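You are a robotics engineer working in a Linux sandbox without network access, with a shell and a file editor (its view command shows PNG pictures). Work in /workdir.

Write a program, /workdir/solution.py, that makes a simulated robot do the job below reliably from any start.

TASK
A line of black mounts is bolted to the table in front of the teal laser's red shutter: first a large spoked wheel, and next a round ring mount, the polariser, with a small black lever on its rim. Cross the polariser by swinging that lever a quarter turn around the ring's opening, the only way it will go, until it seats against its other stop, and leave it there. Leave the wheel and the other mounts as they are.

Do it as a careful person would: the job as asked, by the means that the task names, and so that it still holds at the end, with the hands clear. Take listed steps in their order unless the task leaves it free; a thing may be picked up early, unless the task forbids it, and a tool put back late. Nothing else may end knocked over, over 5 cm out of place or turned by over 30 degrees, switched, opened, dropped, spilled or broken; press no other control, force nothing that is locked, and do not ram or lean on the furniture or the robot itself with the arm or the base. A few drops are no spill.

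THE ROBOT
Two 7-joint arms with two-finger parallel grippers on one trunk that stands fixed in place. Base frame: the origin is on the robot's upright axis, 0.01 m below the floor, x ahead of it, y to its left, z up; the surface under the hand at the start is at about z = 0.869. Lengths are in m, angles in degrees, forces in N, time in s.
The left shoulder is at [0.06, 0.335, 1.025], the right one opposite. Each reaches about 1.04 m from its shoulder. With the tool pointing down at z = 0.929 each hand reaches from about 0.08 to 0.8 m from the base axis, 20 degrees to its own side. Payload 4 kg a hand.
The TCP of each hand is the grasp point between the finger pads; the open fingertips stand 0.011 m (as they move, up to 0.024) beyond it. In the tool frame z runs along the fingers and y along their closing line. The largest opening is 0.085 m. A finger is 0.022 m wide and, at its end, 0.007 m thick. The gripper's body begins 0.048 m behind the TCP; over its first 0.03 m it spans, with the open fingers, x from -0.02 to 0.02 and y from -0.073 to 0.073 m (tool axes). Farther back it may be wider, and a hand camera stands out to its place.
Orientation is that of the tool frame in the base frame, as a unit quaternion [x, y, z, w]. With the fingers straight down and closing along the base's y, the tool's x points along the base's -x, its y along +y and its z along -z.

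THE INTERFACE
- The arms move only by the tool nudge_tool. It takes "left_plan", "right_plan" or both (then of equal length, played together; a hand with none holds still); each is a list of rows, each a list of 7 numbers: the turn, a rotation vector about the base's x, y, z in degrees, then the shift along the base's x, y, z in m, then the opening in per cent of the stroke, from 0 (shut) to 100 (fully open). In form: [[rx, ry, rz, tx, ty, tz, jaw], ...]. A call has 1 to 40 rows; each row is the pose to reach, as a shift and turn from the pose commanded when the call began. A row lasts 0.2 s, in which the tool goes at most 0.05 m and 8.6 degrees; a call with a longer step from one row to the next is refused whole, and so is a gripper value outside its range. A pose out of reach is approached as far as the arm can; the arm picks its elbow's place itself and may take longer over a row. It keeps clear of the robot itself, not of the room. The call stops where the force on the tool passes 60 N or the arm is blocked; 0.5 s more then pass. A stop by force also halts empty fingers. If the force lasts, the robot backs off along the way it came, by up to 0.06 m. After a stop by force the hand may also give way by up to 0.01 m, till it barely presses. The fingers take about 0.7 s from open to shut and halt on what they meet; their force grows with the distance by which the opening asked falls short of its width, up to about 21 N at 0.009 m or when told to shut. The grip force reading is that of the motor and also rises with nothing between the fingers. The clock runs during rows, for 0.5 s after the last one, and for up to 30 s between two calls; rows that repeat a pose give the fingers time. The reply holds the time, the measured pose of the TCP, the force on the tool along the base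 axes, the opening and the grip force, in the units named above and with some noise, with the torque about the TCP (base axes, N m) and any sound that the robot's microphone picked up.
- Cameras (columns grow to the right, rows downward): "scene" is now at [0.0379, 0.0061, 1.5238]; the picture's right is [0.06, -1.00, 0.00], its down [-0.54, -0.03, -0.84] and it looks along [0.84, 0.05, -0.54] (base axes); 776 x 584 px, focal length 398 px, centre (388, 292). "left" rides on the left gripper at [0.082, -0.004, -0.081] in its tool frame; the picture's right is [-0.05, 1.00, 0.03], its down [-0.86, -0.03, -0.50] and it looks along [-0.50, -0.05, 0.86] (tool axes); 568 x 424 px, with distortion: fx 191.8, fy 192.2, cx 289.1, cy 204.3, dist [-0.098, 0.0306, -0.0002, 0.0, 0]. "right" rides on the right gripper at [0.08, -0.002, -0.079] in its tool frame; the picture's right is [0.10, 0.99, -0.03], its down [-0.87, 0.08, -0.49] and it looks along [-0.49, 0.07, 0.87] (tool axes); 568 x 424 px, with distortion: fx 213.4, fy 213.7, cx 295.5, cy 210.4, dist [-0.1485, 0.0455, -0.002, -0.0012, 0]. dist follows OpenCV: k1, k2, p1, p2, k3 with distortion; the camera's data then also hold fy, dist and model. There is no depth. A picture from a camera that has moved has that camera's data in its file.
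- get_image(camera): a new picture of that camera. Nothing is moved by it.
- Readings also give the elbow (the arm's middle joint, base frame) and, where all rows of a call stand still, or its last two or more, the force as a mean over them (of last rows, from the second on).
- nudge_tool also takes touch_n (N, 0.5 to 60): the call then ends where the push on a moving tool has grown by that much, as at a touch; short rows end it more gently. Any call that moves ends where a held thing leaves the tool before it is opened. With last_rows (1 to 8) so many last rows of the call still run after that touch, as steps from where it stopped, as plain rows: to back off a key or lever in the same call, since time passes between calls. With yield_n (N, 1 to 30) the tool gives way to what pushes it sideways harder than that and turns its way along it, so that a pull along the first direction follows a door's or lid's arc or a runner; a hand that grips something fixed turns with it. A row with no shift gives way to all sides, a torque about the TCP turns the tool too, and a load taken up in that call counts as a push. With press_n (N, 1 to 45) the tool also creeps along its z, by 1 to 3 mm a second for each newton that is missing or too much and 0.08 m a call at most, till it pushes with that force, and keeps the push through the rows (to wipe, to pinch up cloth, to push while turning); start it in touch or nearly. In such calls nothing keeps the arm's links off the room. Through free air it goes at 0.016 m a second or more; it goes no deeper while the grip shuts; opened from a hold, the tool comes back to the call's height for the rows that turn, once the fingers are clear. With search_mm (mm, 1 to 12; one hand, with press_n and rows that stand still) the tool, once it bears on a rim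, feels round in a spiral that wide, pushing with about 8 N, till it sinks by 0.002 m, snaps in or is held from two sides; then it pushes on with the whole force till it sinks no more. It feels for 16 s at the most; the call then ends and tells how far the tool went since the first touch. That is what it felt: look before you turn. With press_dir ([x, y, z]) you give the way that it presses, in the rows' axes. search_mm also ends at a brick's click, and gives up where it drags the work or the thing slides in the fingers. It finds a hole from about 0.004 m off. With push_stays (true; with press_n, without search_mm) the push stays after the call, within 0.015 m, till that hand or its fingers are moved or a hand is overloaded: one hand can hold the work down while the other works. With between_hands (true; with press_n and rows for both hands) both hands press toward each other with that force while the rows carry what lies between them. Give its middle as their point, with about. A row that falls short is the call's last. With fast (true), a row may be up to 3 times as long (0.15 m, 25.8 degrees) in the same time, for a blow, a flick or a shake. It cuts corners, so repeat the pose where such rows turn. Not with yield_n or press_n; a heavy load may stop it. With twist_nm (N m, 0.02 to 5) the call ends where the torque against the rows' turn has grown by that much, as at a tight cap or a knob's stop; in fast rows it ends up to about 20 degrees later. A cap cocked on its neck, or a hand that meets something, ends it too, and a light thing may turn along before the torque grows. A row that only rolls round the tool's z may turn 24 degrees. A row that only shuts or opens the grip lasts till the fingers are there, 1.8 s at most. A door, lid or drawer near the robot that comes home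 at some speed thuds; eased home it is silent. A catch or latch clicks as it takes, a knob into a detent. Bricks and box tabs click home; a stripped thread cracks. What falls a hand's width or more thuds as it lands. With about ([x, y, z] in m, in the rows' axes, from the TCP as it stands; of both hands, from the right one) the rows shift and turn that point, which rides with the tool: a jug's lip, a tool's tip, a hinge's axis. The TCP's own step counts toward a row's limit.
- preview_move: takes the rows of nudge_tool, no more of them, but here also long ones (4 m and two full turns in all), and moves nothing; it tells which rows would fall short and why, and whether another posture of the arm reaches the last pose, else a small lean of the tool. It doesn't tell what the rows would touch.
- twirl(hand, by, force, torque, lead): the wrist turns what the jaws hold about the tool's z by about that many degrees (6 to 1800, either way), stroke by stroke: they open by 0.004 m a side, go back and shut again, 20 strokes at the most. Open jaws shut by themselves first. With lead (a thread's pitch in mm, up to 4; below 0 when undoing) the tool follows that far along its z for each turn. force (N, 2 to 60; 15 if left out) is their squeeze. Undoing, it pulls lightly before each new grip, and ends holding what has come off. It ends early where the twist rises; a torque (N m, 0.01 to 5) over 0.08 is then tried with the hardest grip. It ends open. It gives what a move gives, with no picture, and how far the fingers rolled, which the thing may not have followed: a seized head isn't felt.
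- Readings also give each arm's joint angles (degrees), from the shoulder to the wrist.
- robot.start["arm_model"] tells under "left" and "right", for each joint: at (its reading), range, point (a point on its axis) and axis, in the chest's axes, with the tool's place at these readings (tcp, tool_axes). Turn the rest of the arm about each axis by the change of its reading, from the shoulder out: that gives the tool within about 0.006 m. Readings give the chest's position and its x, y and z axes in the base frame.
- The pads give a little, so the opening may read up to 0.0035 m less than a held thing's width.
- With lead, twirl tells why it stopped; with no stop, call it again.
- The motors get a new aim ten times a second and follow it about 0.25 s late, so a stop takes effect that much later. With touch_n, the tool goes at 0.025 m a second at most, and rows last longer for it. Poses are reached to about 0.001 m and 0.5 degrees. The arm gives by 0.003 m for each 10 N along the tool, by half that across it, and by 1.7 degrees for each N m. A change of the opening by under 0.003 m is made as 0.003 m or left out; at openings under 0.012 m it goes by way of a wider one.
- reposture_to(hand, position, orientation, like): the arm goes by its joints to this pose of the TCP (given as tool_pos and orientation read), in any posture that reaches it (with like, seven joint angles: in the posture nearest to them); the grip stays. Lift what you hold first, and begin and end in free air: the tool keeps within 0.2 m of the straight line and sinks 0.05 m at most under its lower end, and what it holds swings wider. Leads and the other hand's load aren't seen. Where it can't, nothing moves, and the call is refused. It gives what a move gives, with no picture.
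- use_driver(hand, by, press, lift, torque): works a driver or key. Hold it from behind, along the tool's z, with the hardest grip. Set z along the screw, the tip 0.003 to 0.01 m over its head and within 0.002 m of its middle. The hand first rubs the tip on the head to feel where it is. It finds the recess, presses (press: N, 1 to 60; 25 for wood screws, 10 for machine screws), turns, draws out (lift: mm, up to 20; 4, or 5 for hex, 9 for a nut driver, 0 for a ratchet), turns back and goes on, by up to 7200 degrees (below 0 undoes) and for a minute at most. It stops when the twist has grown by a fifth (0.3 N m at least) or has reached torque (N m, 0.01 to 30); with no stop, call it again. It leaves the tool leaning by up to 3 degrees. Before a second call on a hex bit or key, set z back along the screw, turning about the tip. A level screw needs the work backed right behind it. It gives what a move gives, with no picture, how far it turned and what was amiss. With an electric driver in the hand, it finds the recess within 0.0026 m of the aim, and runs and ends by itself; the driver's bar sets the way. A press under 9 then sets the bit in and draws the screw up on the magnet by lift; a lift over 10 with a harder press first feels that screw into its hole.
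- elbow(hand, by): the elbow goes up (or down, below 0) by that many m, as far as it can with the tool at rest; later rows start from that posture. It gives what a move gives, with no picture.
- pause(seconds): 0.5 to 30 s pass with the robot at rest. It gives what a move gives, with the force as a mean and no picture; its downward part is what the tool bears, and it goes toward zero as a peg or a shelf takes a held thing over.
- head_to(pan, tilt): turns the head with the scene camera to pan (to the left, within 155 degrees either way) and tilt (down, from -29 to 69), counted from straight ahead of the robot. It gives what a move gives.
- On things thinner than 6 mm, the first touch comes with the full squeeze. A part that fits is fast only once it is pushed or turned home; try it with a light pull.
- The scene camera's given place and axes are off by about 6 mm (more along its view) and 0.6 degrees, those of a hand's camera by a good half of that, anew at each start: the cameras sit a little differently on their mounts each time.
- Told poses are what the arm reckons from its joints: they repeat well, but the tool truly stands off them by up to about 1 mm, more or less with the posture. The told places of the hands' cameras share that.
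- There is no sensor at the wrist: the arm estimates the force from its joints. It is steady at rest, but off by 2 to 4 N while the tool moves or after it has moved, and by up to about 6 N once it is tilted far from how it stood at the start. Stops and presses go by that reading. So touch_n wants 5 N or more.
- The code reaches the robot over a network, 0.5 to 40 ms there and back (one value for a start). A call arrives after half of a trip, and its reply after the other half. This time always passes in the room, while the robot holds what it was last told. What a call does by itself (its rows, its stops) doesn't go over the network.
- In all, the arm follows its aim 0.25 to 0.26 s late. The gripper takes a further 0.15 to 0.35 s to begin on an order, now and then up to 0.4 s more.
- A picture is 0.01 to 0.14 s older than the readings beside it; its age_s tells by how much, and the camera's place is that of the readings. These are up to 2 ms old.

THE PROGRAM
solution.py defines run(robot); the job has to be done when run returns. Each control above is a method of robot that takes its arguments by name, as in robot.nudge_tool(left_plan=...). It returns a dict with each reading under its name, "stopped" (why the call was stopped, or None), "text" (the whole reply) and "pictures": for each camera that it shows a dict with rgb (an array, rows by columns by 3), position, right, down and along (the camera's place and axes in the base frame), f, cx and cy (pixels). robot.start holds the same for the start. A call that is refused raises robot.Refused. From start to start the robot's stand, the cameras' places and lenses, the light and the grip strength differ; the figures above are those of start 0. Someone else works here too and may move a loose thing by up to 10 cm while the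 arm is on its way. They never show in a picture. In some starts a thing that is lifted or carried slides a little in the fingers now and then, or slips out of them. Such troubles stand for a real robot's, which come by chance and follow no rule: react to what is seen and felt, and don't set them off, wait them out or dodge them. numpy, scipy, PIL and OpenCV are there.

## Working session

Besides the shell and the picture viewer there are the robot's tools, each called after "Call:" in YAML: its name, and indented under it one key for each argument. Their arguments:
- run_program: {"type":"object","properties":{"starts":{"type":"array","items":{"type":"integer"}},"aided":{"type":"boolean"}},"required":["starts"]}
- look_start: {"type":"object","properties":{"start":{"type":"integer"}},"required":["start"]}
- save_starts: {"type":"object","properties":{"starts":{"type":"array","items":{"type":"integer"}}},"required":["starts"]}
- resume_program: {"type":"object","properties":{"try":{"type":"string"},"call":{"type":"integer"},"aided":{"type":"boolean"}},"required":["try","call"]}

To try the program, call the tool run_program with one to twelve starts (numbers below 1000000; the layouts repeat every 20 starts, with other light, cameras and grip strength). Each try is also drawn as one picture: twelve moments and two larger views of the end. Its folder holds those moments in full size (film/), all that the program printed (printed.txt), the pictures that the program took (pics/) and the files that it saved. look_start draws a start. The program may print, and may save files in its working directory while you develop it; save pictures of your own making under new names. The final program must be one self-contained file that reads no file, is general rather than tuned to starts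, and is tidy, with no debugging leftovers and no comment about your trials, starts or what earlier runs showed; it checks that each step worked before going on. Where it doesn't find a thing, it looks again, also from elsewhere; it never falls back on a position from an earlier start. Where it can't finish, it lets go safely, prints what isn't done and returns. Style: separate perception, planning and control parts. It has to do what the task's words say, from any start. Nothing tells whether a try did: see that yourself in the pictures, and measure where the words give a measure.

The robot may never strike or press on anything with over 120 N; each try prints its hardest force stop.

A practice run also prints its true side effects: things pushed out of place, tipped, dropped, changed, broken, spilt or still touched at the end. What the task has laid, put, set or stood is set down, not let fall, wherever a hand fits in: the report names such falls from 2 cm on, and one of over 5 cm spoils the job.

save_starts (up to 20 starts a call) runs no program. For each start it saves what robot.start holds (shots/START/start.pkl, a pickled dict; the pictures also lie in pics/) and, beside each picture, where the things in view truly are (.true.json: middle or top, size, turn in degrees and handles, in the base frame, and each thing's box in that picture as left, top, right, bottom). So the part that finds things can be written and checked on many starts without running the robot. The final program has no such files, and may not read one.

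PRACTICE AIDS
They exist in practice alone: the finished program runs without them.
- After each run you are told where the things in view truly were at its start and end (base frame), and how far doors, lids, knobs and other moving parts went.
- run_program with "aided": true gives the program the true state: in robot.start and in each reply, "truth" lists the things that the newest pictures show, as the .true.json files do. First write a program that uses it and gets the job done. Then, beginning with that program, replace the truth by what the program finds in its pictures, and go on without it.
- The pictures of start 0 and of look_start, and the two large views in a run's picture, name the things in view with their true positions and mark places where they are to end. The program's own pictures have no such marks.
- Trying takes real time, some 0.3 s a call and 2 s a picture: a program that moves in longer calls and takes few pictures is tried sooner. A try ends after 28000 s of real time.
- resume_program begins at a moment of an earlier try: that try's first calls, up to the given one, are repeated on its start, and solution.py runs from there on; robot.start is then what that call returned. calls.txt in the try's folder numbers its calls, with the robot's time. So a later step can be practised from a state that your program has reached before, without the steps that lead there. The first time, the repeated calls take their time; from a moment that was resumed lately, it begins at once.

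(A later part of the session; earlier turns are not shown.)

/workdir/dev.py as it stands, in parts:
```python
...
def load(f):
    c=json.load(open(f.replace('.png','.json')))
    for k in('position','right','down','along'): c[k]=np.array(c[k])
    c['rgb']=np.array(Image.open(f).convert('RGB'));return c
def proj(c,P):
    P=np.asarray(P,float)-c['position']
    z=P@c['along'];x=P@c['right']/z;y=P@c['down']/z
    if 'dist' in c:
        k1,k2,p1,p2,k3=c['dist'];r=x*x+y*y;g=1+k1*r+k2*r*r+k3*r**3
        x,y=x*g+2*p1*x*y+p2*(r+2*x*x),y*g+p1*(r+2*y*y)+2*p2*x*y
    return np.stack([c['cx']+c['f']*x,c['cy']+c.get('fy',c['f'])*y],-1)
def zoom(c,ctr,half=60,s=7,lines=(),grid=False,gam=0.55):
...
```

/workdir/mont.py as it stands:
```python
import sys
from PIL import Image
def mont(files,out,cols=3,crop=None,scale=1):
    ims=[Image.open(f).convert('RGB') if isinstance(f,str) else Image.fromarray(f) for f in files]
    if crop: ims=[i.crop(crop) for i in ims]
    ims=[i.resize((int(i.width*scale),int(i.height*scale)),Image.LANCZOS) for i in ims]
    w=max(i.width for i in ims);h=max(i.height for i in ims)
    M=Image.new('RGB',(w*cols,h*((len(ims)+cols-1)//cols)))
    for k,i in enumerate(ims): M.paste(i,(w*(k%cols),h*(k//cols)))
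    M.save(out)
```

Call:
run_program:
  starts: [100,101,102,103,104,105,106,107,108,111]
  aided: true

```text
start 100: the program ran to its end; ended at 65 s after 54 calls; force stops 0; side effects: none; picture: runs/013_start100/film.png
truly, at the start (base frame, m): polariser lever middle [0.88, -0.051, 0.973], turned to 0.0 degrees (shut 0.0, open 90.0); long steel post middle [0.616, 0.123, 0.919], turned -81.0 degrees; beam viewing card middle [0.543, -0.163, 0.869], turned -35.0 degrees; short steel post middle [0.663, 0.154, 0.907], turned -124.0 degrees; laser safety glasses middle [0.66, 0.31, 0.892], turned -59.0 degrees; blue glass filter middle [0.62, 0.005, 0.898], turned -144.0 degrees; red glass filter middle [0.647, 0.025, 0.898], turned -144.0 degrees; grey glass filter middle [0.674, 0.044, 0.898], turned -144.0 degrees; post holder thumbscrew middle [0.713, -0.124, 0.916], turned to 0.0 degrees (shut 0.0, open 360.0); filter rack middle [0.652, 0.028, 0.881], turned -144.0 degrees; hex key middle [0.666, -0.271, 0.871], turned 5.0 degrees
truly, at the end (base frame, m): polariser lever middle [0.871, -0.051, 0.964], turned to 90.0 degrees (shut 0.0, open 90.0); post holder thumbscrew middle [0.713, -0.124, 0.916], turned to 0.0 degrees (shut 0.0, open 360.0); filter wheel middle [0.882, 0.121, 0.991], turned to 0.0 degrees (shut 0.0, open 270.0); grey glass filter middle [0.674, 0.044, 0.898], turned -144.0 degrees; red glass filter middle [0.647, 0.025, 0.898], turned -144.0 degrees; filter rack middle [0.652, 0.028, 0.881], turned -144.0 degrees; blue glass filter middle [0.62, 0.005, 0.898], turned -144.0 degrees; hex key middle [0.666, -0.271, 0.871], turned 5.0 degrees; lint-free wipe middle [1.033, -0.02, 0.869], its own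 corners [[0.934, 0.018, 0.869], [0.934, 0.018, 0.87], [1.125, 0.033, 0.87], [1.125, 0.033, 0.869]], 52% lying open; long steel post middle [0.616, 0.123, 0.919], turned -81.0 degrees; short steel post middle [0.663, 0.154, 0.907], turned -124.0 degrees; beam viewing card middle [0.543, -0.163, 0.869], turned -35.0 degrees; beam shutter middle [0.903, 0.246, 0.983], turned to -0.0 degrees (shut 0.0, open 70.0); laser safety glasses middle [0.66, 0.31, 0.892], turned -59.0 degrees; screw dish middle [1.139, -0.249, 0.889], turned -150.0 degrees; power meter middle [0.686, -0.467, 0.909], turned -90.0 degrees
truly, parts that move: polariser lever turns from 0 (shut) to 90 (open) degrees: 0 at the start, 0 to 90 on the way, 90 at the end; post holder thumbscrew turns from 0 (shut) to 360 (open) degrees: 0 at the start, 0 to 0 on the way, 0 at the end; meter on key slides from 0 (shut) to 1 (open) mm: -0 at the start, -0 to -0 on the way, -0 at the end; meter zero key slides from 0 (shut) to 1 (open) mm: -0 at the start, -0 to -0 on the way, -0 at the end; flip beam block turns from 0 (shut) to 90 (open) degrees: 90 at the start, 90 to 90 on the way, 90 at the end; filter wheel turns from 0 (shut) to 270 (open) degrees: 0 at the start, 0 to 0 on the way, 0 at the end; beam shutter turns from 0 (shut) to 70 (open) degrees: -0 at the start, -0 to -0 on the way, -0 at the end
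slant 62 F 24 elbow 0.247

start 101: the program ran to its end; ended at 60 s after 51 calls; force stops 0; side effects: none; picture: runs/013_start101/film.png
truly, at the start (base frame, m): polariser lever middle [0.905, 0.01, 0.942], turned to 0.0 degrees (shut 0.0, open 90.0); beam viewing card middle [0.605, -0.15, 0.84], turned -96.0 degrees; long steel post middle [0.607, 0.256, 0.889], turned -49.0 degrees; hex key middle [0.702, -0.265, 0.842], turned -17.0 degrees; grey glass filter middle [0.629, 0.111, 0.869], turned -39.0 degrees; meter on key middle [0.682, -0.451, 0.891], slid to -0.0 (shut 0.0, open 0.001); post holder thumbscrew middle [0.743, -0.068, 0.887], turned to 0.0 degrees (shut 0.0, open 360.0); cap screw middle [0.618, -0.485, 0.844], turned -89.0 degrees
truly, at the end (base frame, m): polariser lever middle [0.896, 0.009, 0.933], turned to 90.0 degrees (shut 0.0, open 90.0); post holder thumbscrew middle [0.743, -0.068, 0.887], turned to 0.0 degrees (shut 0.0, open 360.0); filter wheel middle [0.901, 0.178, 0.96], turned to 0.0 degrees (shut 0.0, open 270.0); blue glass filter middle [0.68, 0.07, 0.869], turned -39.0 degrees; red glass filter middle [0.654, 0.09, 0.869], turned -39.0 degrees; lint-free wipe middle [1.054, 0.045, 0.84], its own corners [[0.956, 0.079, 0.84], [0.956, 0.079, 0.841], [1.142, 0.1, 0.841], [1.142, 0.1, 0.84]], 52% lying open; filter rack middle [0.65, 0.094, 0.852], turned -39.0 degrees; short steel post middle [0.717, 0.185, 0.877], turned -109.0 degrees; grey glass filter middle [0.629, 0.111, 0.869], turned -39.0 degrees; beam viewing card middle [0.605, -0.15, 0.84], turned -96.0 degrees; hex key middle [0.702, -0.265, 0.842], turned -17.0 degrees; screw dish middle [1.112, -0.191, 0.859], turned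 -140.0 degrees; beam shutter middle [0.918, 0.302, 0.952], turned to -0.0 degrees (shut 0.0, open 70.0); long steel post middle [0.607, 0.256, 0.889], turned -49.0 degrees; power meter middle [0.728, -0.406, 0.879], turned -89.0 degrees; laser safety glasses middle [0.653, 0.356, 0.863], turned -63.0 degrees
truly, parts that move: polariser lever turns from 0 (shut) to 90 (open) degrees: 0 at the start, 0 to 90 on the way, 90 at the end; meter on key slides from 0 (shut) to 1 (open) mm: -0 at the start, -0 to -0 on the way, -0 at the end; post holder thumbscrew turns from 0 (shut) to 360 (open) degrees: 0 at the start, 0 to 0 on the way, 0 at the end; meter zero key slides from 0 (shut) to 1 (open) mm: -0 at the start, -0 to -0 on the way, -0 at the end; flip beam block turns from 0 (shut) to 90 (open) degrees: 90 at the start, 90 to 90 on the way, 90 at the end; filter wheel turns from 0 (shut) to 270 (open) degrees: 0 at the start, 0 to 0 on the way, 0 at the end; beam shutter turns from 0 (shut) to 70 (open) degrees: -0 at the start, -0 to -0 on the way, -0 at the end; laser power knob turns from 0 (shut) to 270 (open) degrees: 135 at the start, 135 to 135 on the way, 135 at the end
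slant 62 F 9 elbow 0.209

start 102: the program ran to its end; ended at 65 s after 50 calls; force stops 0; side effects: none; picture: runs/013_start102/film.png
truly, at the start (base frame, m): polariser lever middle [0.893, -0.198, 1.066], turned to 0.0 degrees (shut 0.0, open 90.0); long steel post middle [0.606, 0.097, 1.007], turned -60.0 degrees; beam viewing card middle [0.54, -0.317, 0.952], turned -123.0 degrees; blue glass filter middle [0.608, -0.19, 0.984], turned -126.0 degrees; short steel post middle [0.659, 0.07, 0.993], turned -132.0 degrees; red glass filter middle [0.63, -0.161, 0.984], turned -126.0 degrees; filter rack middle [0.633, -0.156, 0.965], turned -126.0 degrees; laser safety glasses middle [0.688, 0.234, 0.978], turned -97.0 degrees; grey glass filter middle [0.651, -0.131, 0.984], turned -126.0 degrees; post holder thumbscrew middle [0.701, -0.258, 1.004], turned to 0.0 degrees (shut 0.0, open 360.0); hex key middle [0.641, -0.422, 0.954], turned -66.0 degrees
truly, at the end (base frame, m): polariser lever middle [0.883, -0.197, 1.056], turned to 90.0 degrees (shut 0.0, open 90.0); post holder thumbscrew middle [0.701, -0.258, 1.004], turned to 0.0 degrees (shut 0.0, open 360.0); filter wheel middle [0.916, -0.011, 1.086], turned to 0.0 degrees (shut 0.0, open 270.0); grey glass filter middle [0.651, -0.131, 0.984], turned -126.0 degrees; red glass filter middle [0.63, -0.161, 0.984], turned -126.0 degrees; blue glass filter middle [0.608, -0.19, 0.984], turned -126.0 degrees; filter rack middle [0.633, -0.156, 0.965], turned -126.0 degrees; lint-free wipe middle [1.064, -0.183, 0.952], its own corners [[0.961, -0.129, 0.952], [0.961, -0.13, 0.952], [1.17, -0.137, 0.952], [1.17, -0.136, 0.952]], 52% lying open; hex key middle [0.641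, -0.422, 0.954], turned -66.0 degrees; beam viewing card middle [0.54, -0.317, 0.952], turned -123.0 degrees; short steel post middle [0.659, 0.07, 0.993], turned -132.0 degrees; screw dish middle [1.091, -0.457, 0.973], turned -64.0 degrees; beam shutter middle [0.955, 0.124, 1.077], turned to -0.0 degrees (shut 0.0, open 70.0); laser safety glasses middle [0.688, 0.234, 0.978], turned -97.0 degrees; long steel post middle [0.606, 0.097, 1.007], turned -60.0 degrees
truly, parts that move: polariser lever turns from 0 (shut) to 90 (open) degrees: 0 at the start, 0 to 90 on the way, 90 at the end; post holder thumbscrew turns from 0 (shut) to 360 (open) degrees: 0 at the start, 0 to 0 on the way, 0 at the end; filter wheel turns from 0 (shut) to 270 (open) degrees: 0 at the start, 0 to 0 on the way, 0 at the end; flip beam block turns from 0 (shut) to 90 (open) degrees: 90 at the start, 90 to 90 on the way, 90 at the end; beam shutter turns from 0 (shut) to 70 (open) degrees: -0 at the start, -0 to -0 on the way, -0 at the end; laser power knob turns from 0 (shut) to 270 (open) degrees: 135 at the start, 135 to 135 on the way, 135 at the end
slant 62 F 3 elbow 0.191

start 103: the program ran to its end; ended at 57 s after 50 calls; force stops 0; side effects: none; picture: runs/013_start103/film.png
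truly, at the start (base frame, m): polariser lever middle [0.861, -0.019, 0.932], turned to 0.0 degrees (shut 0.0, open 90.0); long steel post middle [0.606, 0.232, 0.88], turned -119.0 degrees; beam viewing card middle [0.525, -0.143, 0.832], turned -79.0 degrees; short steel post middle [0.637, 0.171, 0.868], turned -37.0 degrees; red glass filter middle [0.633, 0.005, 0.86], turned -124.0 degrees; grey glass filter middle [0.651, 0.031, 0.86], turned -124.0 degrees; blue glass filter middle [0.615, -0.022, 0.86], turned -124.0 degrees; laser safety glasses middle [0.649, 0.34, 0.854], turned -40.0 degrees; filter rack middle [0.636, 0.009, 0.843], turned -124.0 degrees; post holder thumbscrew middle [0.698, -0.088, 0.877], turned to 0.0 degrees (shut 0.0, open 360.0); meter on key middle [0.62, -0.461, 0.882], slid to -0.0 (shut 0.0, open 0.001); power meter middle [0.668, -0.419, 0.87], turned -91.0 degrees; meter zero key middle [0.62, -0.461, 0.852], slid to -0.0 (shut 0.0, open 0.001); hex key middle [0.719, -0.232, 0.834], turned 37.0 degrees; cap screw middle [0.565, -0.496, 0.835], turned 7.0 degrees
truly, at the end (base frame, m): polariser lever middle [0.852, -0.019, 0.923], turned to 90.0 degrees (shut 0.0, open 90.0); post holder thumbscrew middle [0.698, -0.088, 0.877], turned to 0.0 degrees (shut 0.0, open 360.0); grey glass filter middle [0.651, 0.031, 0.86], turned -124.0 degrees; red glass filter middle [0.633, 0.005, 0.86], turned -124.0 degrees; filter wheel middle [0.864, 0.147, 0.949], turned to 0.0 degrees (shut 0.0, open 270.0); blue glass filter middle [0.615, -0.022, 0.86], turned -124.0 degrees; filter rack middle [0.636, 0.009, 0.843], turned -124.0 degrees; hex key middle [0.719, -0.232, 0.834], turned 37.0 degrees; flip beam block middle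 [0.924, -0.28, 0.906], turned to 90.0 degrees (shut 0.0, open 90.0); lint-free wipe middle [1.009, 0.009, 0.832], its own corners [[0.914, 0.047, 0.832], [0.914, 0.047, 0.832], [1.098, 0.059, 0.832], [1.098, 0.059, 0.832]], 52% lying open; short steel post middle [0.637, 0.171, 0.868], turned -37.0 degrees; beam viewing card middle [0.525, -0.143, 0.832], turned -79.0 degrees; beam shutter middle [0.887, 0.268, 0.942], turned to -0.0 degrees (shut 0.0, open 70.0); long steel post middle [0.606, 0.232, 0.88], turned -119.0 degrees; laser safety glasses middle [0.649, 0.34, 0.854], turned -40.0 degrees; power meter middle [0.668, -0.419, 0.87], turned -91.0 degrees
truly, parts that move: polariser lever turns from 0 (shut) to 90 (open) degrees: 0 at the start, 0 to 90 on the way, 90 at the end; post holder thumbscrew turns from 0 (shut) to 360 (open) degrees: 0 at the start, 0 to 0 on the way, 0 at the end; meter on key slides from 0 (shut) to 1 (open) mm: -0 at the start, -0 to -0 on the way, -0 at the end; meter zero key slides from 0 (shut) to 1 (open) mm: -0 at the start, -0 to -0 on the way, -0 at the end; flip beam block turns from 0 (shut) to 90 (open) degrees: 90 at the start, 90 to 90 on the way, 90 at the end; filter wheel turns from 0 (shut) to 270 (open) degrees: 0 at the start, 0 to 0 on the way, 0 at the end; beam shutter turns from 0 (shut) to 70 (open) degrees: -0 at the start, -0 to -0 on the way, -0 at the end; laser power knob turns from 0 (shut) to 270 (open) degrees: 135 at the start, 135 to 135 on the way, 135 at the end
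slant 62 F 7 elbow 0.288

start 104: the program ran to its end; ended at 64 s after 53 calls; force stops 0; side effects: none; picture: runs/013_start104/film.png
truly, at the start (base frame, m): polariser lever middle [0.84, -0.076, 0.964], turned to 0.0 degrees (shut 0.0, open 90.0); long steel post middle [0.573, 0.096, 0.909], turned -126.0 degrees; laser safety glasses middle [0.575, 0.266, 0.883], turned -95.0 degrees; short steel post middle [0.671, 0.097, 0.897], turned -77.0 degrees; grey glass filter middle [0.591, -0.064, 0.889], turned -93.0 degrees; red glass filter middle [0.589, -0.098, 0.889], turned -93.0 degrees; blue glass filter middle [0.588, -0.131, 0.889], turned -93.0 degrees; filter rack middle [0.589, -0.092, 0.871], turned -93.0 degrees; laser power knob middle [0.755, 0.306, 0.912], turned to 135.0 degrees (shut 0.0, open 270.0); filter wheel middle [0.826, 0.097, 0.982], turned to 0.0 degrees (shut 0.0, open 270.0); laser switch middle [0.749, 0.383, 0.917], turned to 0.0 degrees (shut 0.0, open 90.0); beam shutter middle [0.836, 0.225, 0.974], turned to -0.0 degrees (shut 0.0, open 70.0); post holder thumbscrew middle [0.678, -0.164, 0.907], turned to 0.0 degrees (shut 0.0, open 360.0)
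truly, at the end (base frame, m): polariser lever middle [0.831, -0.076, 0.955], turned to 90.0 degrees (shut 0.0, open 90.0); post holder thumbscrew middle [0.678, -0.164, 0.907], turned to 0.0 degrees (shut 0.0, open 360.0); filter wheel middle [0.826, 0.097, 0.982], turned to 0.0 degrees (shut 0.0, open 270.0); blue glass filter middle [0.588, -0.131, 0.889], turned -93.0 degrees; red glass filter middle [0.589, -0.098, 0.889], turned -93.0 degrees; grey glass filter middle [0.591, -0.064, 0.889], turned -93.0 degrees; filter rack middle [0.589, -0.092, 0.871], turned -93.0 degrees; short steel post middle [0.671, 0.097, 0.897], turned -77.0 degrees; lint-free wipe middle [0.991, -0.031, 0.859], its own corners [[0.888, -0.001, 0.859], [0.888, -0.002, 0.86], [1.078, 0.03, 0.86], [1.078, 0.031, 0.859]], 52% lying open; hex key middle [0.73, -0.344, 0.861], turned -37.0 degrees; beam viewing card middle [0.587, -0.309, 0.859], turned -89.0 degrees; laser safety glasses middle [0.575, 0.266, 0.883], turned -95.0 degrees; long steel post middle [0.573, 0.096, 0.909], turned -126.0 degrees; beam shutter middle [0.836, 0.225, 0.974], turned to -0.0 degrees (shut 0.0, open 70.0); screw dish middle [1.05, -0.311, 0.879], turned -78.0 degrees; power meter middle [0.681, -0.512, 0.9], turned -85.0 degrees
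truly, parts that move: polariser lever turns from 0 (shut) to 90 (open) degrees: 0 at the start, 0 to 90 on the way, 90 at the end; laser power knob turns from 0 (shut) to 270 (open) degrees: 135 at the start, 135 to 135 on the way, 135 at the end; filter wheel turns from 0 (shut) to 270 (open) degrees: 0 at the start, 0 to 0 on the way, 0 at the end; laser switch turns from 0 (shut) to 90 (open) degrees: 0 at the start, 0 to 0 on the way, 0 at the end; beam shutter turns from 0 (shut) to 70 (open) degrees: -0 at the start, -0 to -0 on the way, -0 at the end; post holder thumbscrew turns from 0 (shut) to 360 (open) degrees: 0 at the start, 0 to 0 on the way, 0 at the end; flip beam block turns from 0 (shut) to 90 (open) degrees: 90 at the start, 90 to 90 on the way, 90 at the end
slant 62 F 20 elbow 0.268

start 105: the program ran to its end; ended at 61 s after 52 calls; force stops 0; side effects: none; picture: runs/013_start105/film.png
truly, at the start (base frame, m): polariser lever middle [0.986, 0.005, 0.953], turned to 0.0 degrees (shut 0.0, open 90.0)
truly, at the end (base frame, m): polariser lever middle [0.977, 0.005, 0.944], turned to 90.0 degrees (shut 0.0, open 90.0); post holder thumbscrew middle [0.817, -0.063, 0.897], turned to 0.0 degrees (shut 0.0, open 360.0); filter wheel middle [0.994, 0.175, 0.971], turned to 0.0 degrees (shut 0.0, open 270.0); blue glass filter middle [0.762, 0.073, 0.879], turned -54.0 degrees; red glass filter middle [0.742, 0.1, 0.879], turned -54.0 degrees; hex key middle [0.81, -0.223, 0.852], turned 21.0 degrees; flip beam block middle [1.046, -0.266, 0.926], turned to 90.0 degrees (shut 0.0, open 90.0); short steel post middle [0.786, 0.157, 0.887], turned -106.0 degrees; beam viewing card middle [0.733, -0.153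, 0.85], turned -143.0 degrees; filter rack middle [0.739, 0.104, 0.862], turned -54.0 degrees; lint-free wipe middle [1.14, 0.03, 0.85], its own corners [[1.043, 0.072, 0.849], [1.043, 0.071, 0.85], [1.233, 0.08, 0.85], [1.233, 0.08, 0.849]], 52% lying open; grey glass filter middle [0.723, 0.127, 0.879], turned -54.0 degrees; long steel post middle [0.752, 0.225, 0.899], turned -35.0 degrees; beam shutter middle [1.019, 0.3, 0.963], turned to -0.0 degrees (shut 0.0, open 70.0); screw dish middle [1.224, -0.185, 0.869], turned -41.0 degrees; power meter middle [0.779, -0.404, 0.89], turned -92.0 degrees
truly, parts that move: polariser lever turns from 0 (shut) to 90 (open) degrees: 0 at the start, 0 to 90 on the way, 90 at the end; meter on key slides from 0 (shut) to 1 (open) mm: -0 at the start, -0 to -0 on the way, -0 at the end; post holder thumbscrew turns from 0 (shut) to 360 (open) degrees: 0 at the start, 0 to 0 on the way, 0 at the end; meter zero key slides from 0 (shut) to 1 (open) mm: -0 at the start, -0 to -0 on the way, -0 at the end; flip beam block turns from 0 (shut) to 90 (open) degrees: 90 at the start, 90 to 90 on the way, 90 at the end; filter wheel turns from 0 (shut) to 270 (open) degrees: 0 at the start, 0 to 0 on the way, 0 at the end; beam shutter turns from 0 (shut) to 70 (open) degrees: -0 at the start, -0 to -0 on the way, -0 at the end; laser power knob turns from 0 (shut) to 270 (open) degrees: 135 at the start, 135 to 135 on the way, 135 at the end
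slant 48 F 14 elbow 0.188

start 106: the program ran to its end; ended at 65 s after 50 calls; force stops 0; side effects: none; picture: runs/013_start106/film.png
truly, at the start (base frame, m): polariser lever middle [0.905, 0.091, 0.982], turned to 0.0 degrees (shut 0.0, open 90.0); grey glass filter middle [0.632, 0.187, 0.906], turned -42.0 degrees; beam viewing card middle [0.57, -0.086, 0.876], turned -131.0 degrees; red glass filter middle [0.657, 0.165, 0.906], turned -42.0 degrees; filter rack middle [0.653, 0.168, 0.888], turned -42.0 degrees; long steel post middle [0.652, 0.312, 0.927], turned -40.0 degrees; blue glass filter middle [0.682, 0.142, 0.906], turned -42.0 degrees
truly, at the end (base frame, m): polariser lever middle [0.896, 0.092, 0.973], turned to 90.0 degrees (shut 0.0, open 90.0); post holder thumbscrew middle [0.729, 0.032, 0.924], turned to 0.0 degrees (shut 0.0, open 360.0); blue glass filter middle [0.682, 0.142, 0.906], turned -42.0 degrees; filter wheel middle [0.922, 0.264, 1.0], turned to 0.0 degrees (shut 0.0, open 270.0); red glass filter middle [0.657, 0.165, 0.906], turned -42.0 degrees; filter rack middle [0.653, 0.168, 0.888], turned -42.0 degrees; hex key middle [0.685, -0.089, 0.878], turned -52.0 degrees; grey glass filter middle [0.632, 0.187, 0.906], turned -42.0 degrees; lint-free wipe middle [1.062, 0.109, 0.876], its own corners [[0.966, 0.156, 0.876], [0.966, 0.156, 0.877], [1.16, 0.154, 0.877], [1.16, 0.154, 0.876]], 52% lying open; short steel post middle [0.735, 0.339, 0.915], turned -72.0 degrees; long steel post middle [0.652, 0.312, 0.927], turned -40.0 degrees; beam viewing card middle [0.57, -0.086, 0.876], turned -131.0 degrees; beam shutter middle [0.955, 0.389, 0.992], turned to -0.0 degrees (shut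 0.0, open 70.0); power meter middle [0.672, -0.312, 0.917], turned -96.0 degrees; laser safety glasses middle [0.71, 0.478, 0.9], turned -106.0 degrees; screw dish middle [1.154, -0.188, 0.896], turned -76.0 degrees
truly, parts that move: polariser lever turns from 0 (shut) to 90 (open) degrees: 0 at the start, 0 to 90 on the way, 90 at the end; meter on key slides from 0 (shut) to 1 (open) mm: -0 at the start, -0 to -0 on the way, -0 at the end; meter zero key slides from 0 (shut) to 1 (open) mm: -0 at the start, -0 to -0 on the way, -0 at the end; post holder thumbscrew turns from 0 (shut) to 360 (open) degrees: 0 at the start, 0 to 0 on the way, 0 at the end; flip beam block turns from 0 (shut) to 90 (open) degrees: 90 at the start, 90 to 90 on the way, 90 at the end; filter wheel turns from 0 (shut) to 270 (open) degrees: 0 at the start, 0 to 0 on the way, 0 at the end; beam shutter turns from 0 (shut) to 70 (open) degrees: -0 at the start, -0 to -0 on the way, -0 at the end; laser power knob turns from 0 (shut) to 270 (open) degrees: 135 at the start, 135 to 135 on the way, 135 at the end
slant 62 F 6 elbow 0.217

start 107: the program ran to its end; ended at 60 s after 50 calls; force stops 0; side effects: none; picture: runs/013_start107/film.png
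truly, at the start (base frame, m): polariser lever middle [0.844, -0.039, 0.982], turned to 0.0 degrees (shut 0.0, open 90.0); beam viewing card middle [0.508, -0.158, 0.877], turned -137.0 degrees; long steel post middle [0.599, 0.187, 0.927], turned -65.0 degrees; short steel post middle [0.641, 0.198, 0.915], turned -53.0 degrees; blue glass filter middle [0.629, -0.035, 0.906], turned -133.0 degrees; post holder thumbscrew middle [0.668, -0.097, 0.924], turned to 0.0 degrees (shut 0.0, open 360.0); hex key middle [0.622, -0.227, 0.879], turned -15.0 degrees; red glass filter middle [0.652, -0.011, 0.906], turned -133.0 degrees; grey glass filter middle [0.675, 0.014, 0.906], turned -133.0 degrees; filter rack middle [0.656, -0.006, 0.889], turned -133.0 degrees
truly, at the end (base frame, m): polariser lever middle [0.835, -0.038, 0.973], turned to 90.0 degrees (shut 0.0, open 90.0); post holder thumbscrew middle [0.668, -0.097, 0.924], turned to 0.0 degrees (shut 0.0, open 360.0); grey glass filter middle [0.675, 0.014, 0.906], turned -133.0 degrees; red glass filter middle [0.652, -0.011, 0.906], turned -133.0 degrees; blue glass filter middle [0.629, -0.035, 0.906], turned -133.0 degrees; filter rack middle [0.656, -0.006, 0.889], turned -133.0 degrees; filter wheel middle [0.862, 0.133, 1.0], turned to 0.0 degrees (shut 0.0, open 270.0); hex key middle [0.622, -0.227, 0.879], turned -15.0 degrees; lint-free wipe middle [1.001, -0.023, 0.877], its own corners [[0.905, 0.025, 0.877], [0.905, 0.025, 0.877], [1.098, 0.022, 0.877], [1.098, 0.022, 0.877]], 52% lying open; beam viewing card middle [0.508, -0.158, 0.877], turned -137.0 degrees; short steel post middle [0.641, 0.198, 0.915], turned -53.0 degrees; long steel post middle [0.599, 0.187, 0.927], turned -65.0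 degrees; beam shutter middle [0.896, 0.258, 0.992], turned to -0.0 degrees (shut 0.0, open 70.0); laser safety glasses middle [0.645, 0.369, 0.9], turned -140.0 degrees; power meter middle [0.608, -0.439, 0.917], turned -96.0 degrees; screw dish middle [1.085, -0.324, 0.896], turned -91.0 degrees
truly, parts that move: polariser lever turns from 0 (shut) to 90 (open) degrees: 0 at the start, 0 to 90 on the way, 90 at the end; post holder thumbscrew turns from 0 (shut) to 360 (open) degrees: 0 at the start, 0 to 0 on the way, 0 at the end; flip beam block turns from 0 (shut) to 90 (open) degrees: 90 at the start, 90 to 90 on the way, 90 at the end; meter on key slides from 0 (shut) to 1 (open) mm: -0 at the start, -0 to -0 on the way, -0 at the end; meter zero key slides from 0 (shut) to 1 (open) mm: -0 at the start, -0 to -0 on the way, -0 at the end; filter wheel turns from 0 (shut) to 270 (open) degrees: 0 at the start, 0 to 0 on the way, 0 at the end; beam shutter turns from 0 (shut) to 70 (open) degrees: -0 at the start, -0 to -0 on the way, -0 at the end; laser power knob turns from 0 (shut) to 270 (open) degrees: 135 at the start, 135 to 135 on the way, 135 at the end
slant 62 F 3 elbow 0.298

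start 108: the program ran to its end; ended at 64 s after 52 calls; force stops 0; side effects: none; picture: runs/013_start108/film.png
truly, at the start (base frame, m): polariser lever middle [0.922, 0.069, 1.071], turned to 0.0 degrees (shut 0.0, open 90.0); grey glass filter middle [0.634, 0.152, 0.987], turned -35.0 degrees; long steel post middle [0.614, 0.312, 1.01], turned -24.0 degrees; red glass filter middle [0.664, 0.131, 0.987], turned -35.0 degrees; filter rack middle [0.659, 0.134, 0.968], turned -35.0 degrees; beam viewing card middle [0.673, -0.116, 0.955], turned -79.0 degrees; laser safety glasses middle [0.597, 0.45, 0.981], turned -80.0 degrees; blue glass filter middle [0.695, 0.11, 0.987], turned -35.0 degrees; short steel post middle [0.713, 0.232, 0.997], turned -49.0 degrees
truly, at the end (base frame, m): polariser lever middle [0.912, 0.068, 1.061], turned to 90.0 degrees (shut 0.0, open 90.0); post holder thumbscrew middle [0.746, -0.037, 1.008], turned to 0.0 degrees (shut 0.0, open 360.0); blue glass filter middle [0.695, 0.11, 0.987], turned -35.0 degrees; filter wheel middle [0.9, 0.26, 1.091], turned to 0.0 degrees (shut 0.0, open 270.0); red glass filter middle [0.664, 0.131, 0.987], turned -35.0 degrees; beam viewing card middle [0.673, -0.116, 0.955], turned -79.0 degrees; filter rack middle [0.659, 0.134, 0.968], turned -35.0 degrees; short steel post middle [0.713, 0.232, 0.997], turned -49.0 degrees; grey glass filter middle [0.634, 0.152, 0.987], turned -35.0 degrees; lint-free wipe middle [1.088, 0.125, 0.955], its own corners [[0.973, 0.153, 0.955], [0.973, 0.153, 0.955], [1.182, 0.197, 0.955], [1.182, 0.197, 0.955]], 52% lying open; laser safety glasses middle [0.597, 0.45, 0.981], turned -80.0 degrees; hex key middle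 [0.761, -0.234, 0.957], turned -8.0 degrees; long steel post middle [0.614, 0.312, 1.01], turned -24.0 degrees; beam shutter middle [0.906, 0.403, 1.082], turned to -0.0 degrees (shut 0.0, open 70.0); screw dish middle [1.22, -0.098, 0.977], turned -32.0 degrees
truly, parts that move: polariser lever turns from 0 (shut) to 90 (open) degrees: 0 at the start, 0 to 90 on the way, 90 at the end; post holder thumbscrew turns from 0 (shut) to 360 (open) degrees: 0 at the start, 0 to 0 on the way, 0 at the end; meter on key slides from 0 (shut) to 2 (open) mm: -0 at the start, -0 to -0 on the way, -0 at the end; meter zero key slides from 0 (shut) to 2 (open) mm: -0 at the start, -0 to -0 on the way, -0 at the end; flip beam block turns from 0 (shut) to 90 (open) degrees: 90 at the start, 90 to 90 on the way, 90 at the end; filter wheel turns from 0 (shut) to 270 (open) degrees: 0 at the start, 0 to 0 on the way, 0 at the end; beam shutter turns from 0 (shut) to 70 (open) degrees: -0 at the start, -0 to -0 on the way, -0 at the end
slant 48 F 21 elbow 0.138

start 111: the program ran to its end; ended at 62 s after 49 calls; force stops 0; side effects: none; picture: runs/013_start111/film.png
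truly, at the start (base frame, m): polariser lever middle [0.849, 0.138, 0.956], turned to 0.0 degrees (shut 0.0, open 90.0); long steel post middle [0.537, 0.338, 0.902], turned -71.0 degrees; beam viewing card middle [0.569, 0.044, 0.852], turned -65.0 degrees; meter on key middle [0.587, -0.31, 0.904], slid to -0.0 (shut 0.0, open 0.001); post holder thumbscrew middle [0.679, 0.073, 0.899], turned to 0.0 degrees (shut 0.0, open 360.0); short steel post middle [0.668, 0.355, 0.89], turned -97.0 degrees; power meter middle [0.637, -0.268, 0.892], turned -93.0 degrees; meter zero key middle [0.587, -0.31, 0.873], slid to -0.0 (shut 0.0, open 0.001); hex key middle [0.686, -0.082, 0.854], turned -44.0 degrees; cap screw middle [0.513, -0.348, 0.856], turned -33.0 degrees; blue glass filter middle [0.67, 0.143, 0.881], turned -133.0 degrees; red glass filter middle [0.693, 0.168, 0.881], turned -133.0 degrees; laser safety glasses middle [0.635, 0.501, 0.875], turned -118.0 degrees
truly, at the end (base frame, m): polariser lever middle [0.84, 0.139, 0.947], turned to 90.0 degrees (shut 0.0, open 90.0); post holder thumbscrew middle [0.679, 0.073, 0.899], turned to 0.0 degrees (shut 0.0, open 360.0); red glass filter middle [0.693, 0.168, 0.881], turned -133.0 degrees; grey glass filter middle [0.716, 0.192, 0.881], turned -133.0 degrees; blue glass filter middle [0.67, 0.143, 0.881], turned -133.0 degrees; filter rack middle [0.697, 0.172, 0.864], turned -133.0 degrees; filter wheel middle [0.858, 0.308, 0.973], turned to 0.0 degrees (shut 0.0, open 270.0); hex key middle [0.686, -0.082, 0.854], turned -44.0 degrees; flip beam block middle [0.905, -0.133, 0.929], turned to 90.0 degrees (shut 0.0, open 90.0); beam viewing card middle [0.569, 0.044, 0.852], turned -65.0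 degrees; lint-free wipe middle [1.002, 0.162, 0.852], its own corners [[0.906, 0.204, 0.852], [0.906, 0.204, 0.853], [1.096, 0.21, 0.853], [1.096, 0.21, 0.852]], 52% lying open; short steel post middle [0.668, 0.355, 0.89], turned -97.0 degrees; long steel post middle [0.537, 0.338, 0.902], turned -71.0 degrees; beam shutter middle [0.885, 0.432, 0.965], turned to -0.0 degrees (shut 0.0, open 70.0); screw dish middle [1.043, -0.116, 0.872], turned -148.0 degrees; laser safety glasses middle [0.635, 0.501, 0.875], turned -118.0 degrees
truly, parts that move: polariser lever turns from 0 (shut) to 90 (open) degrees: 0 at the start, 0 to 90 on the way, 90 at the end; meter on key slides from 0 (shut) to 1 (open) mm: -0 at the start, -0 to -0 on the way, -0 at the end; post holder thumbscrew turns from 0 (shut) to 360 (open) degrees: 0 at the start, 0 to 0 on the way, 0 at the end; meter zero key slides from 0 (shut) to 1 (open) mm: -0 at the start, -0 to -0 on the way, -0 at the end; flip beam block turns from 0 (shut) to 90 (open) degrees: 90 at the start, 90 to 90 on the way, 90 at the end; filter wheel turns from 0 (shut) to 270 (open) degrees: 0 at the start, 0 to 0 on the way, 0 at the end; beam shutter turns from 0 (shut) to 70 (open) degrees: -0 at the start, -0 to -0 on the way, -0 at the end
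slant 62 F 3 elbow 0.081
```

```bash
cd /workdir; cat >> dev.py <<'E'
import pickle,re
def runs(pat='01[3-9]*'):
    for f in sorted(glob.glob(f'runs/{pat}/data.pkl')):
        d=pickle.load(open(f,'rb'));d['name']=f.split('/')[1][4:]
        t=d['t'];h=np.array(t['handles'][0]);d['L']=h[2]-t['pivot'][2];d['piv']=h-[0,0,d['L']]
        d['yaw']=np.degrees(np.arctan2(t['axis'][0],-t['axis'][1]))
        yield d
E
python3 - <<'E'
from dev import *
from scipy.spatial.transform import Rotation as R
np.set_printoptions(suppress=True,linewidth=200,precision=3)
D=list(runs())
ims=[]
for d in D:
    o=np.array(d['out'])
    s=d['T']['beam shutter'];Ri=R.from_euler('z',-d['yaw'],degrees=True)
    J=np.array([l[3]['right_joint angles'] for l in d['LOG'][1:]])
    print(d['name'],o[-4:,0].round(1),(o[-4:,1]*1000).round(),'w',o[:,3].min(),o[:,3].max(),'J6',J[:,5].max(),'J7',J[:,6].min(),J[:,6].max(),'sh',Ri.apply(np.array(s['handles'][0])-d['piv'])*0.057/d['L'])
print({k:v for k,v in D[0]['prev'][0].items() if k!='truth'},{k:v for k,v in D[0]['prev'][1].items() if k!='truth'})
print(np.array([l[3]['right_joint angles'] for l in D[-1]['LOG'][1:9]]))
for k in 'BCDFG':
  for d in D:
    ims.append(zoom(d['V'][k],d['piv'],45 if k in 'BC' else 60,2 if k in 'BC' else 1.5))
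mont(ims,'pics/a.png',10)
E
```

```text
start100 [88.1 90.4 90.4 90.4] [22. 24. 29. 34.] w 0.0113 0.0128 J6 -31.5 J7 -74.1 41.8 sh [0.028 0.296 0.048]
start101 [84.5 88.8 89.4 89.4] [10. 11. 16. 20.] w 0.0108 0.012 J6 -24.2 J7 -82.9 41.7 sh [0.03  0.292 0.047]
start102 [87.6 89.7 89.7 89.7] [ 3.  6. 11. 17.] w 0.012 0.0136 J6 -34.2 J7 -100.9 30.2 sh [0.028 0.296 0.048]
start103 [84.1 88.8 90.  90. ] [ 6.  6. 10. 15.] w 0.0104 0.0115 J6 -31.9 J7 -63.7 48.3 sh [0.029 0.292 0.047]
start104 [88.1 90.1 90.  90. ] [17. 20. 25. 30.] w 0.0109 0.0125 J6 -36.3 J7 -81.5 44.7 sh [0.028 0.294 0.047]
start105 [84.6 88.6 89.8 89.6] [15. 16. 20. 25.] w 0.0108 0.012 J6 -24.6 J7 -96.9 38.3 sh [0.029 0.296 0.048]
start106 [87.7 90.3 90.3 90.3] [ 2.  5. 10. 15.] w 0.0113 0.012 J6 -17.7 J7 -83.4 29.6 sh [0.028 0.296 0.047]
start107 [88.  90.3 90.4 90.3] [ 2.  5. 10. 15.] w 0.0109 0.0125 J6 -40.4 J7 -67.8 47.1 sh [0.03  0.294 0.047]
start108 [86.3 90.4 90.5 90.5] [15. 17. 22. 28.] w 0.0122 0.014 J6 -26.9 J7 -120.5 21.3 sh [0.029 0.292 0.047]
start111 [85.3 90.1 91.1 91.1] [-0. -0.  4.  9.] w 0.0108 0.0123 J6 42.2 J7 -71.2 36.8 sh [0.029 0.295 0.047]
{'stopped': None, 'text': 'every row is in reach', 'every row is in reach': '', 'pictures': {}} {'stopped': None, 'text': 'right hand would fall short: row 1 (row 1: joint 4 at its end (1 is at the shoulder); short by 0.375 m and 0.0 degrees; no clear posture reaches the last pose from here)', 'right hand would fall short': 'row 1 (row 1: joint 4 at its end (1 is at the shoulder); short by 0.375 m and 0.0 degrees; no clear posture reaches the last pose from here)', 'pictures': {}}
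[[-18.9  12.1 -17.4 128.2  38.5 -43.8 -20.9]
 [ 23.4  38.3  -7.2 101.5   8.  -37.6  34.3]
 [-10.7  51.  -46.7  92.7  35.7 -22.1 -13.7]
 [  2.   59.4 -41.5  79.9  17.  -25.2 -18.1]
 [ 29.1  48.8   4.7  81.1  25.1 -28.4  36.8]
 [ -3.6  63.  -46.7  71.8  66.  -14.9 -18.1]
 [ -0.3  64.3 -39.4  60.1 110.  -23.3 -64.6]
 [  5.8  67.3 -34.   51.  112.2 -25.2 -71.2]]
```

View /workdir/pics/a.png

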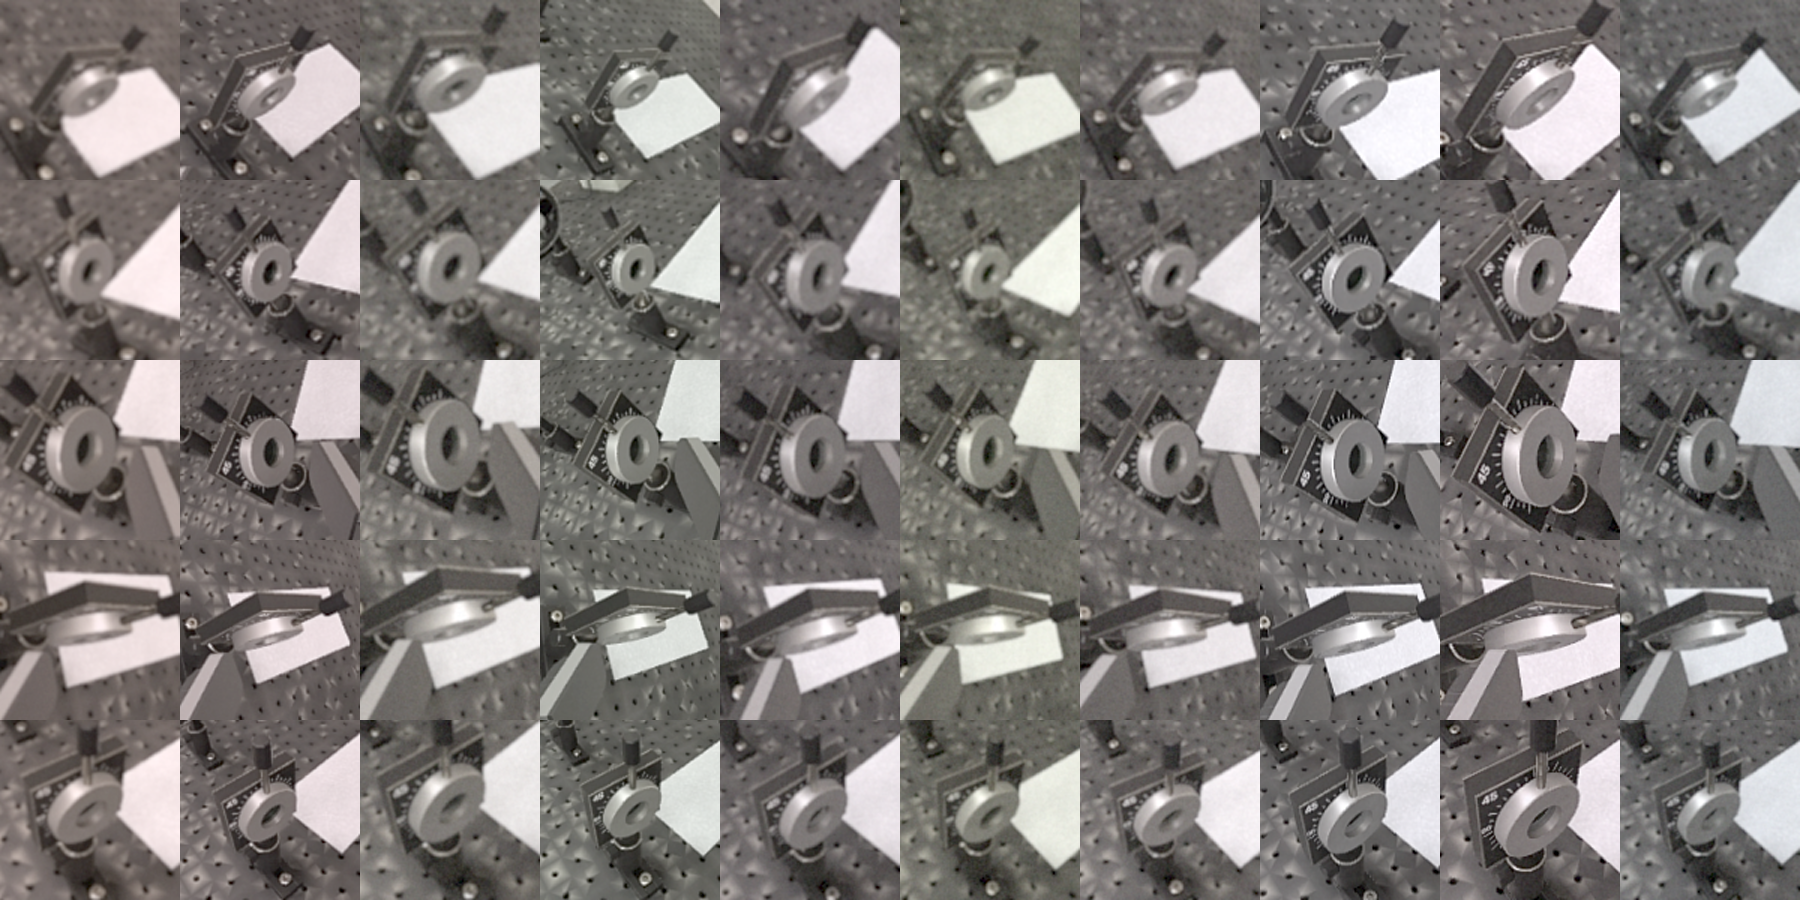

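```bash
cd /workdir; cat > fitdims.py <<'E'
from dev import *
from scipy.spatial.transform import Rotation as R
import itertools,sys
np.set_printoptions(suppress=True,linewidth=200,precision=2)
T=np.linspace(0,2*np.pi,32,endpoint=False)
def box(x,y,z): return np.array(list(itertools.product(x,y,z)),float)
def disc(r,*ys): return np.vstack([np.c_[r*np.cos(T),y+0*T,r*np.sin(T)] for y in ys])
def rod(r,y,*zs): return np.vstack([np.c_[r*np.cos(T),y+r*np.sin(T),z+0*T] for z in zs])
G=dict(a=30,py0=5,py1=17,rr=24,ry=4,hole=9.5,stem=2,kr=5.5,k0=49,k1=65,hr=12.5,hz=-40,bx=12.5,by=37.5,bz=-85,br=5,bo=25,bt=-79)
def parts(g):
    a=g['a'];m=11
    return [box((-g['bx'],g['bx']),(m-g['by'],m+g['by']),(-95,g['bz'])),
      rod(g['br'],m+g['bo'],g['bz'],g['bt']),rod(g['hr'],m,g['bz'],g['hz']),rod(g['hr'],m,g['hz']),rod(g['br'],m-g['bo'],g['bz'],g['bt']),
      box((-a,a),(g['py0'],g['py1']),(-a,a)),box((-a,a),(g['py0'],),(-a,a)),
      disc(g['rr'],-g['ry'],g['ry']),disc(g['rr'],-g['ry']),disc(g['hole'],-g['ry']),
      rod(g['stem'],0,g['rr'],g['k0']),rod(g['kr'],0,g['k0'],g['k1']),rod(g['kr'],0,g['k1'])]
def prep(c,P):
    gray=cv2.GaussianBlur(c['rgb'].astype(np.float32).mean(2),(0,0),0.8)
    uv=proj(c,P);lo=np.maximum(uv.min(0).astype(int)-10,0);hi=np.minimum(uv.max(0).astype(int)+10,[568,424])
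    white=np.percentile(gray,97)
    bad=cv2.dilate(cv2.morphologyEx((gray>0.75*white).astype('uint8'),cv2.MORPH_OPEN,np.ones((3,3))),np.ones((7,7)))
    tp,tq=c['tool']
    for s in(-1,1):
        f=proj(c,tp+R.from_quat(tq).apply(box((-.018,.018),(s*.036,s*.075),(-.04,.018))))
        cv2.fillConvexPoly(bad,cv2.convexHull(f.astype(np.int32)),1)
    sl=np.s_[lo[1]:hi[1],lo[0]:hi[0]]
    return dict(c=c,lo=lo,im=np.log(gray+8)[sl],ok=bad[sl]==0,Rt=R.from_quat(tq))
S=4
def layers(v,Ps,delta):
    h,w=v['im'].shape;lab=np.zeros((h*S,w*S),np.uint8)
    for k,P in enumerate(Ps):
        uv=(proj(v['c'],P-v['Rt'].apply(delta))-v['lo']+OFF)*S-0.5
        cv2.fillConvexPoly(lab,cv2.convexHull(np.round(uv*16).astype(np.int32)),k+1,8,4)
    return np.stack([cv2.GaussianBlur(cv2.resize((lab==k).astype(np.float32),(w,h),interpolation=cv2.INTER_AREA),(0,0),1.2) for k in range(len(Ps)+1)],-1)
OFF=0.5
def place(g,x): return [x[:3]/1000+R.from_euler('z',x[3],degrees=True).apply(P)*x[4]/57000 for P in parts(g)]
def resid(vs,g,x,sh=None):
    out=[];shs=[]
    for i,v in enumerate(vs):
        A=layers(v,place(g,x),x[5:8]/1000)[v['ok']];b=v['im'][v['ok']]
        c=np.linalg.solve(A.T@A+1e-3*np.eye(A.shape[1]),A.T@b+1e-3*b.mean()) if sh is None else sh[i]
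        out.append(A@c-b);shs.append(c)
    return np.concatenate(out+[x[5:8]*0.3]),shs
if __name__=='__main__':
  free=list(G) if len(sys.argv)>1 else []
  ims=[];GG=[]
  for d in runs():
    x=np.r_[d['piv']*1000,d['yaw'],d['L']*1000,0,0,0,[G[k] for k in free]];x0=x.copy()
    vs=[prep(d['V'][k],np.vstack(place(G,x))) for k in 'CDFG']
    gg=lambda x:dict(G,**dict(zip(free,x[8:])))
    for it in range(7):
        r,sh=resid(vs,gg(x),x)
        J=np.stack([(resid(vs,gg(x+e*.4),x+e*.4,sh)[0]-resid(vs,gg(x-e*.4),x-e*.4,sh)[0])/.8 for e in np.eye(len(x))],1)
        if free: J[:,4]=0
        w=1/(1+(r/0.25)**2)
        x=x-np.linalg.solve(J.T@(J*w[:,None])+1e-2*np.eye(len(x)),J.T@(r*w))*1.3
    print(d['name'],(x-x0)[:8],r.std(),flush=True);GG.append(x[8:])
    if len(ims)<8:
      for v in vs:
        L=[P-v['Rt'].apply(x[5:8]/1000) for P in place(gg(x),x)]
        L=[P[cv2.convexHull(proj(v['c'],P).astype('f4'),returnPoints=False)[:,0]] for P in L];L=[np.r_[P,P[:1]] for P in L]
        ims.append(zoom(v['c'],d['piv'],75,3,L))
  if free: print({k:(round(float(a),1),round(float(b),1)) for k,a,b in zip(free,np.median(GG,0),np.std(GG,0))})
  mont(ims,'pics/a.png',4)
E
time python3 fitdims.py
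```

```text
start100 [ 2.95  2.59 -0.16  0.01 -0.87  4.42  2.56 -2.07] 0.269297562185012
start101 [-2.24 -2.84  2.02 -0.36 -2.09  0.2   0.95 -1.26] 0.28246583857610463
start102 [ 4.4   2.77 -2.43 -0.15 -0.51  0.73  1.55 -2.54] 0.2830131133927634
start103 [ 1.95  0.74 -0.05 -0.85 -2.15 -1.91 -1.78  3.08] 0.2962389909144746
start104 [ 2.41  3.58 -1.93 -0.31  0.81  8.63 -3.05 -3.51] 0.2662059085980196
start105 [ 2.74  1.07 -1.98 -0.   -0.12  3.51  2.65 -1.71] 0.26173712515158315
start106 [-2.88 -0.08  0.59 -0.55 -0.44  2.66 -1.43  0.05] 0.2619326278236319
start107 [ 2.81  3.28 -1.36 -0.61  0.27  5.65 -2.17  2.74] 0.31449522016157977
start108 [ 6.8   4.26 -2.76 -0.78  0.94  4.38 -1.67  4.62] 0.32057010850290807
start111 [ 0.98  0.75 -1.41 -0.12 -0.3   5.5   0.1  -2.79] 0.26976236274663407
real	0m13.149s
user	0m13.293s
sys	0m0.048s
```

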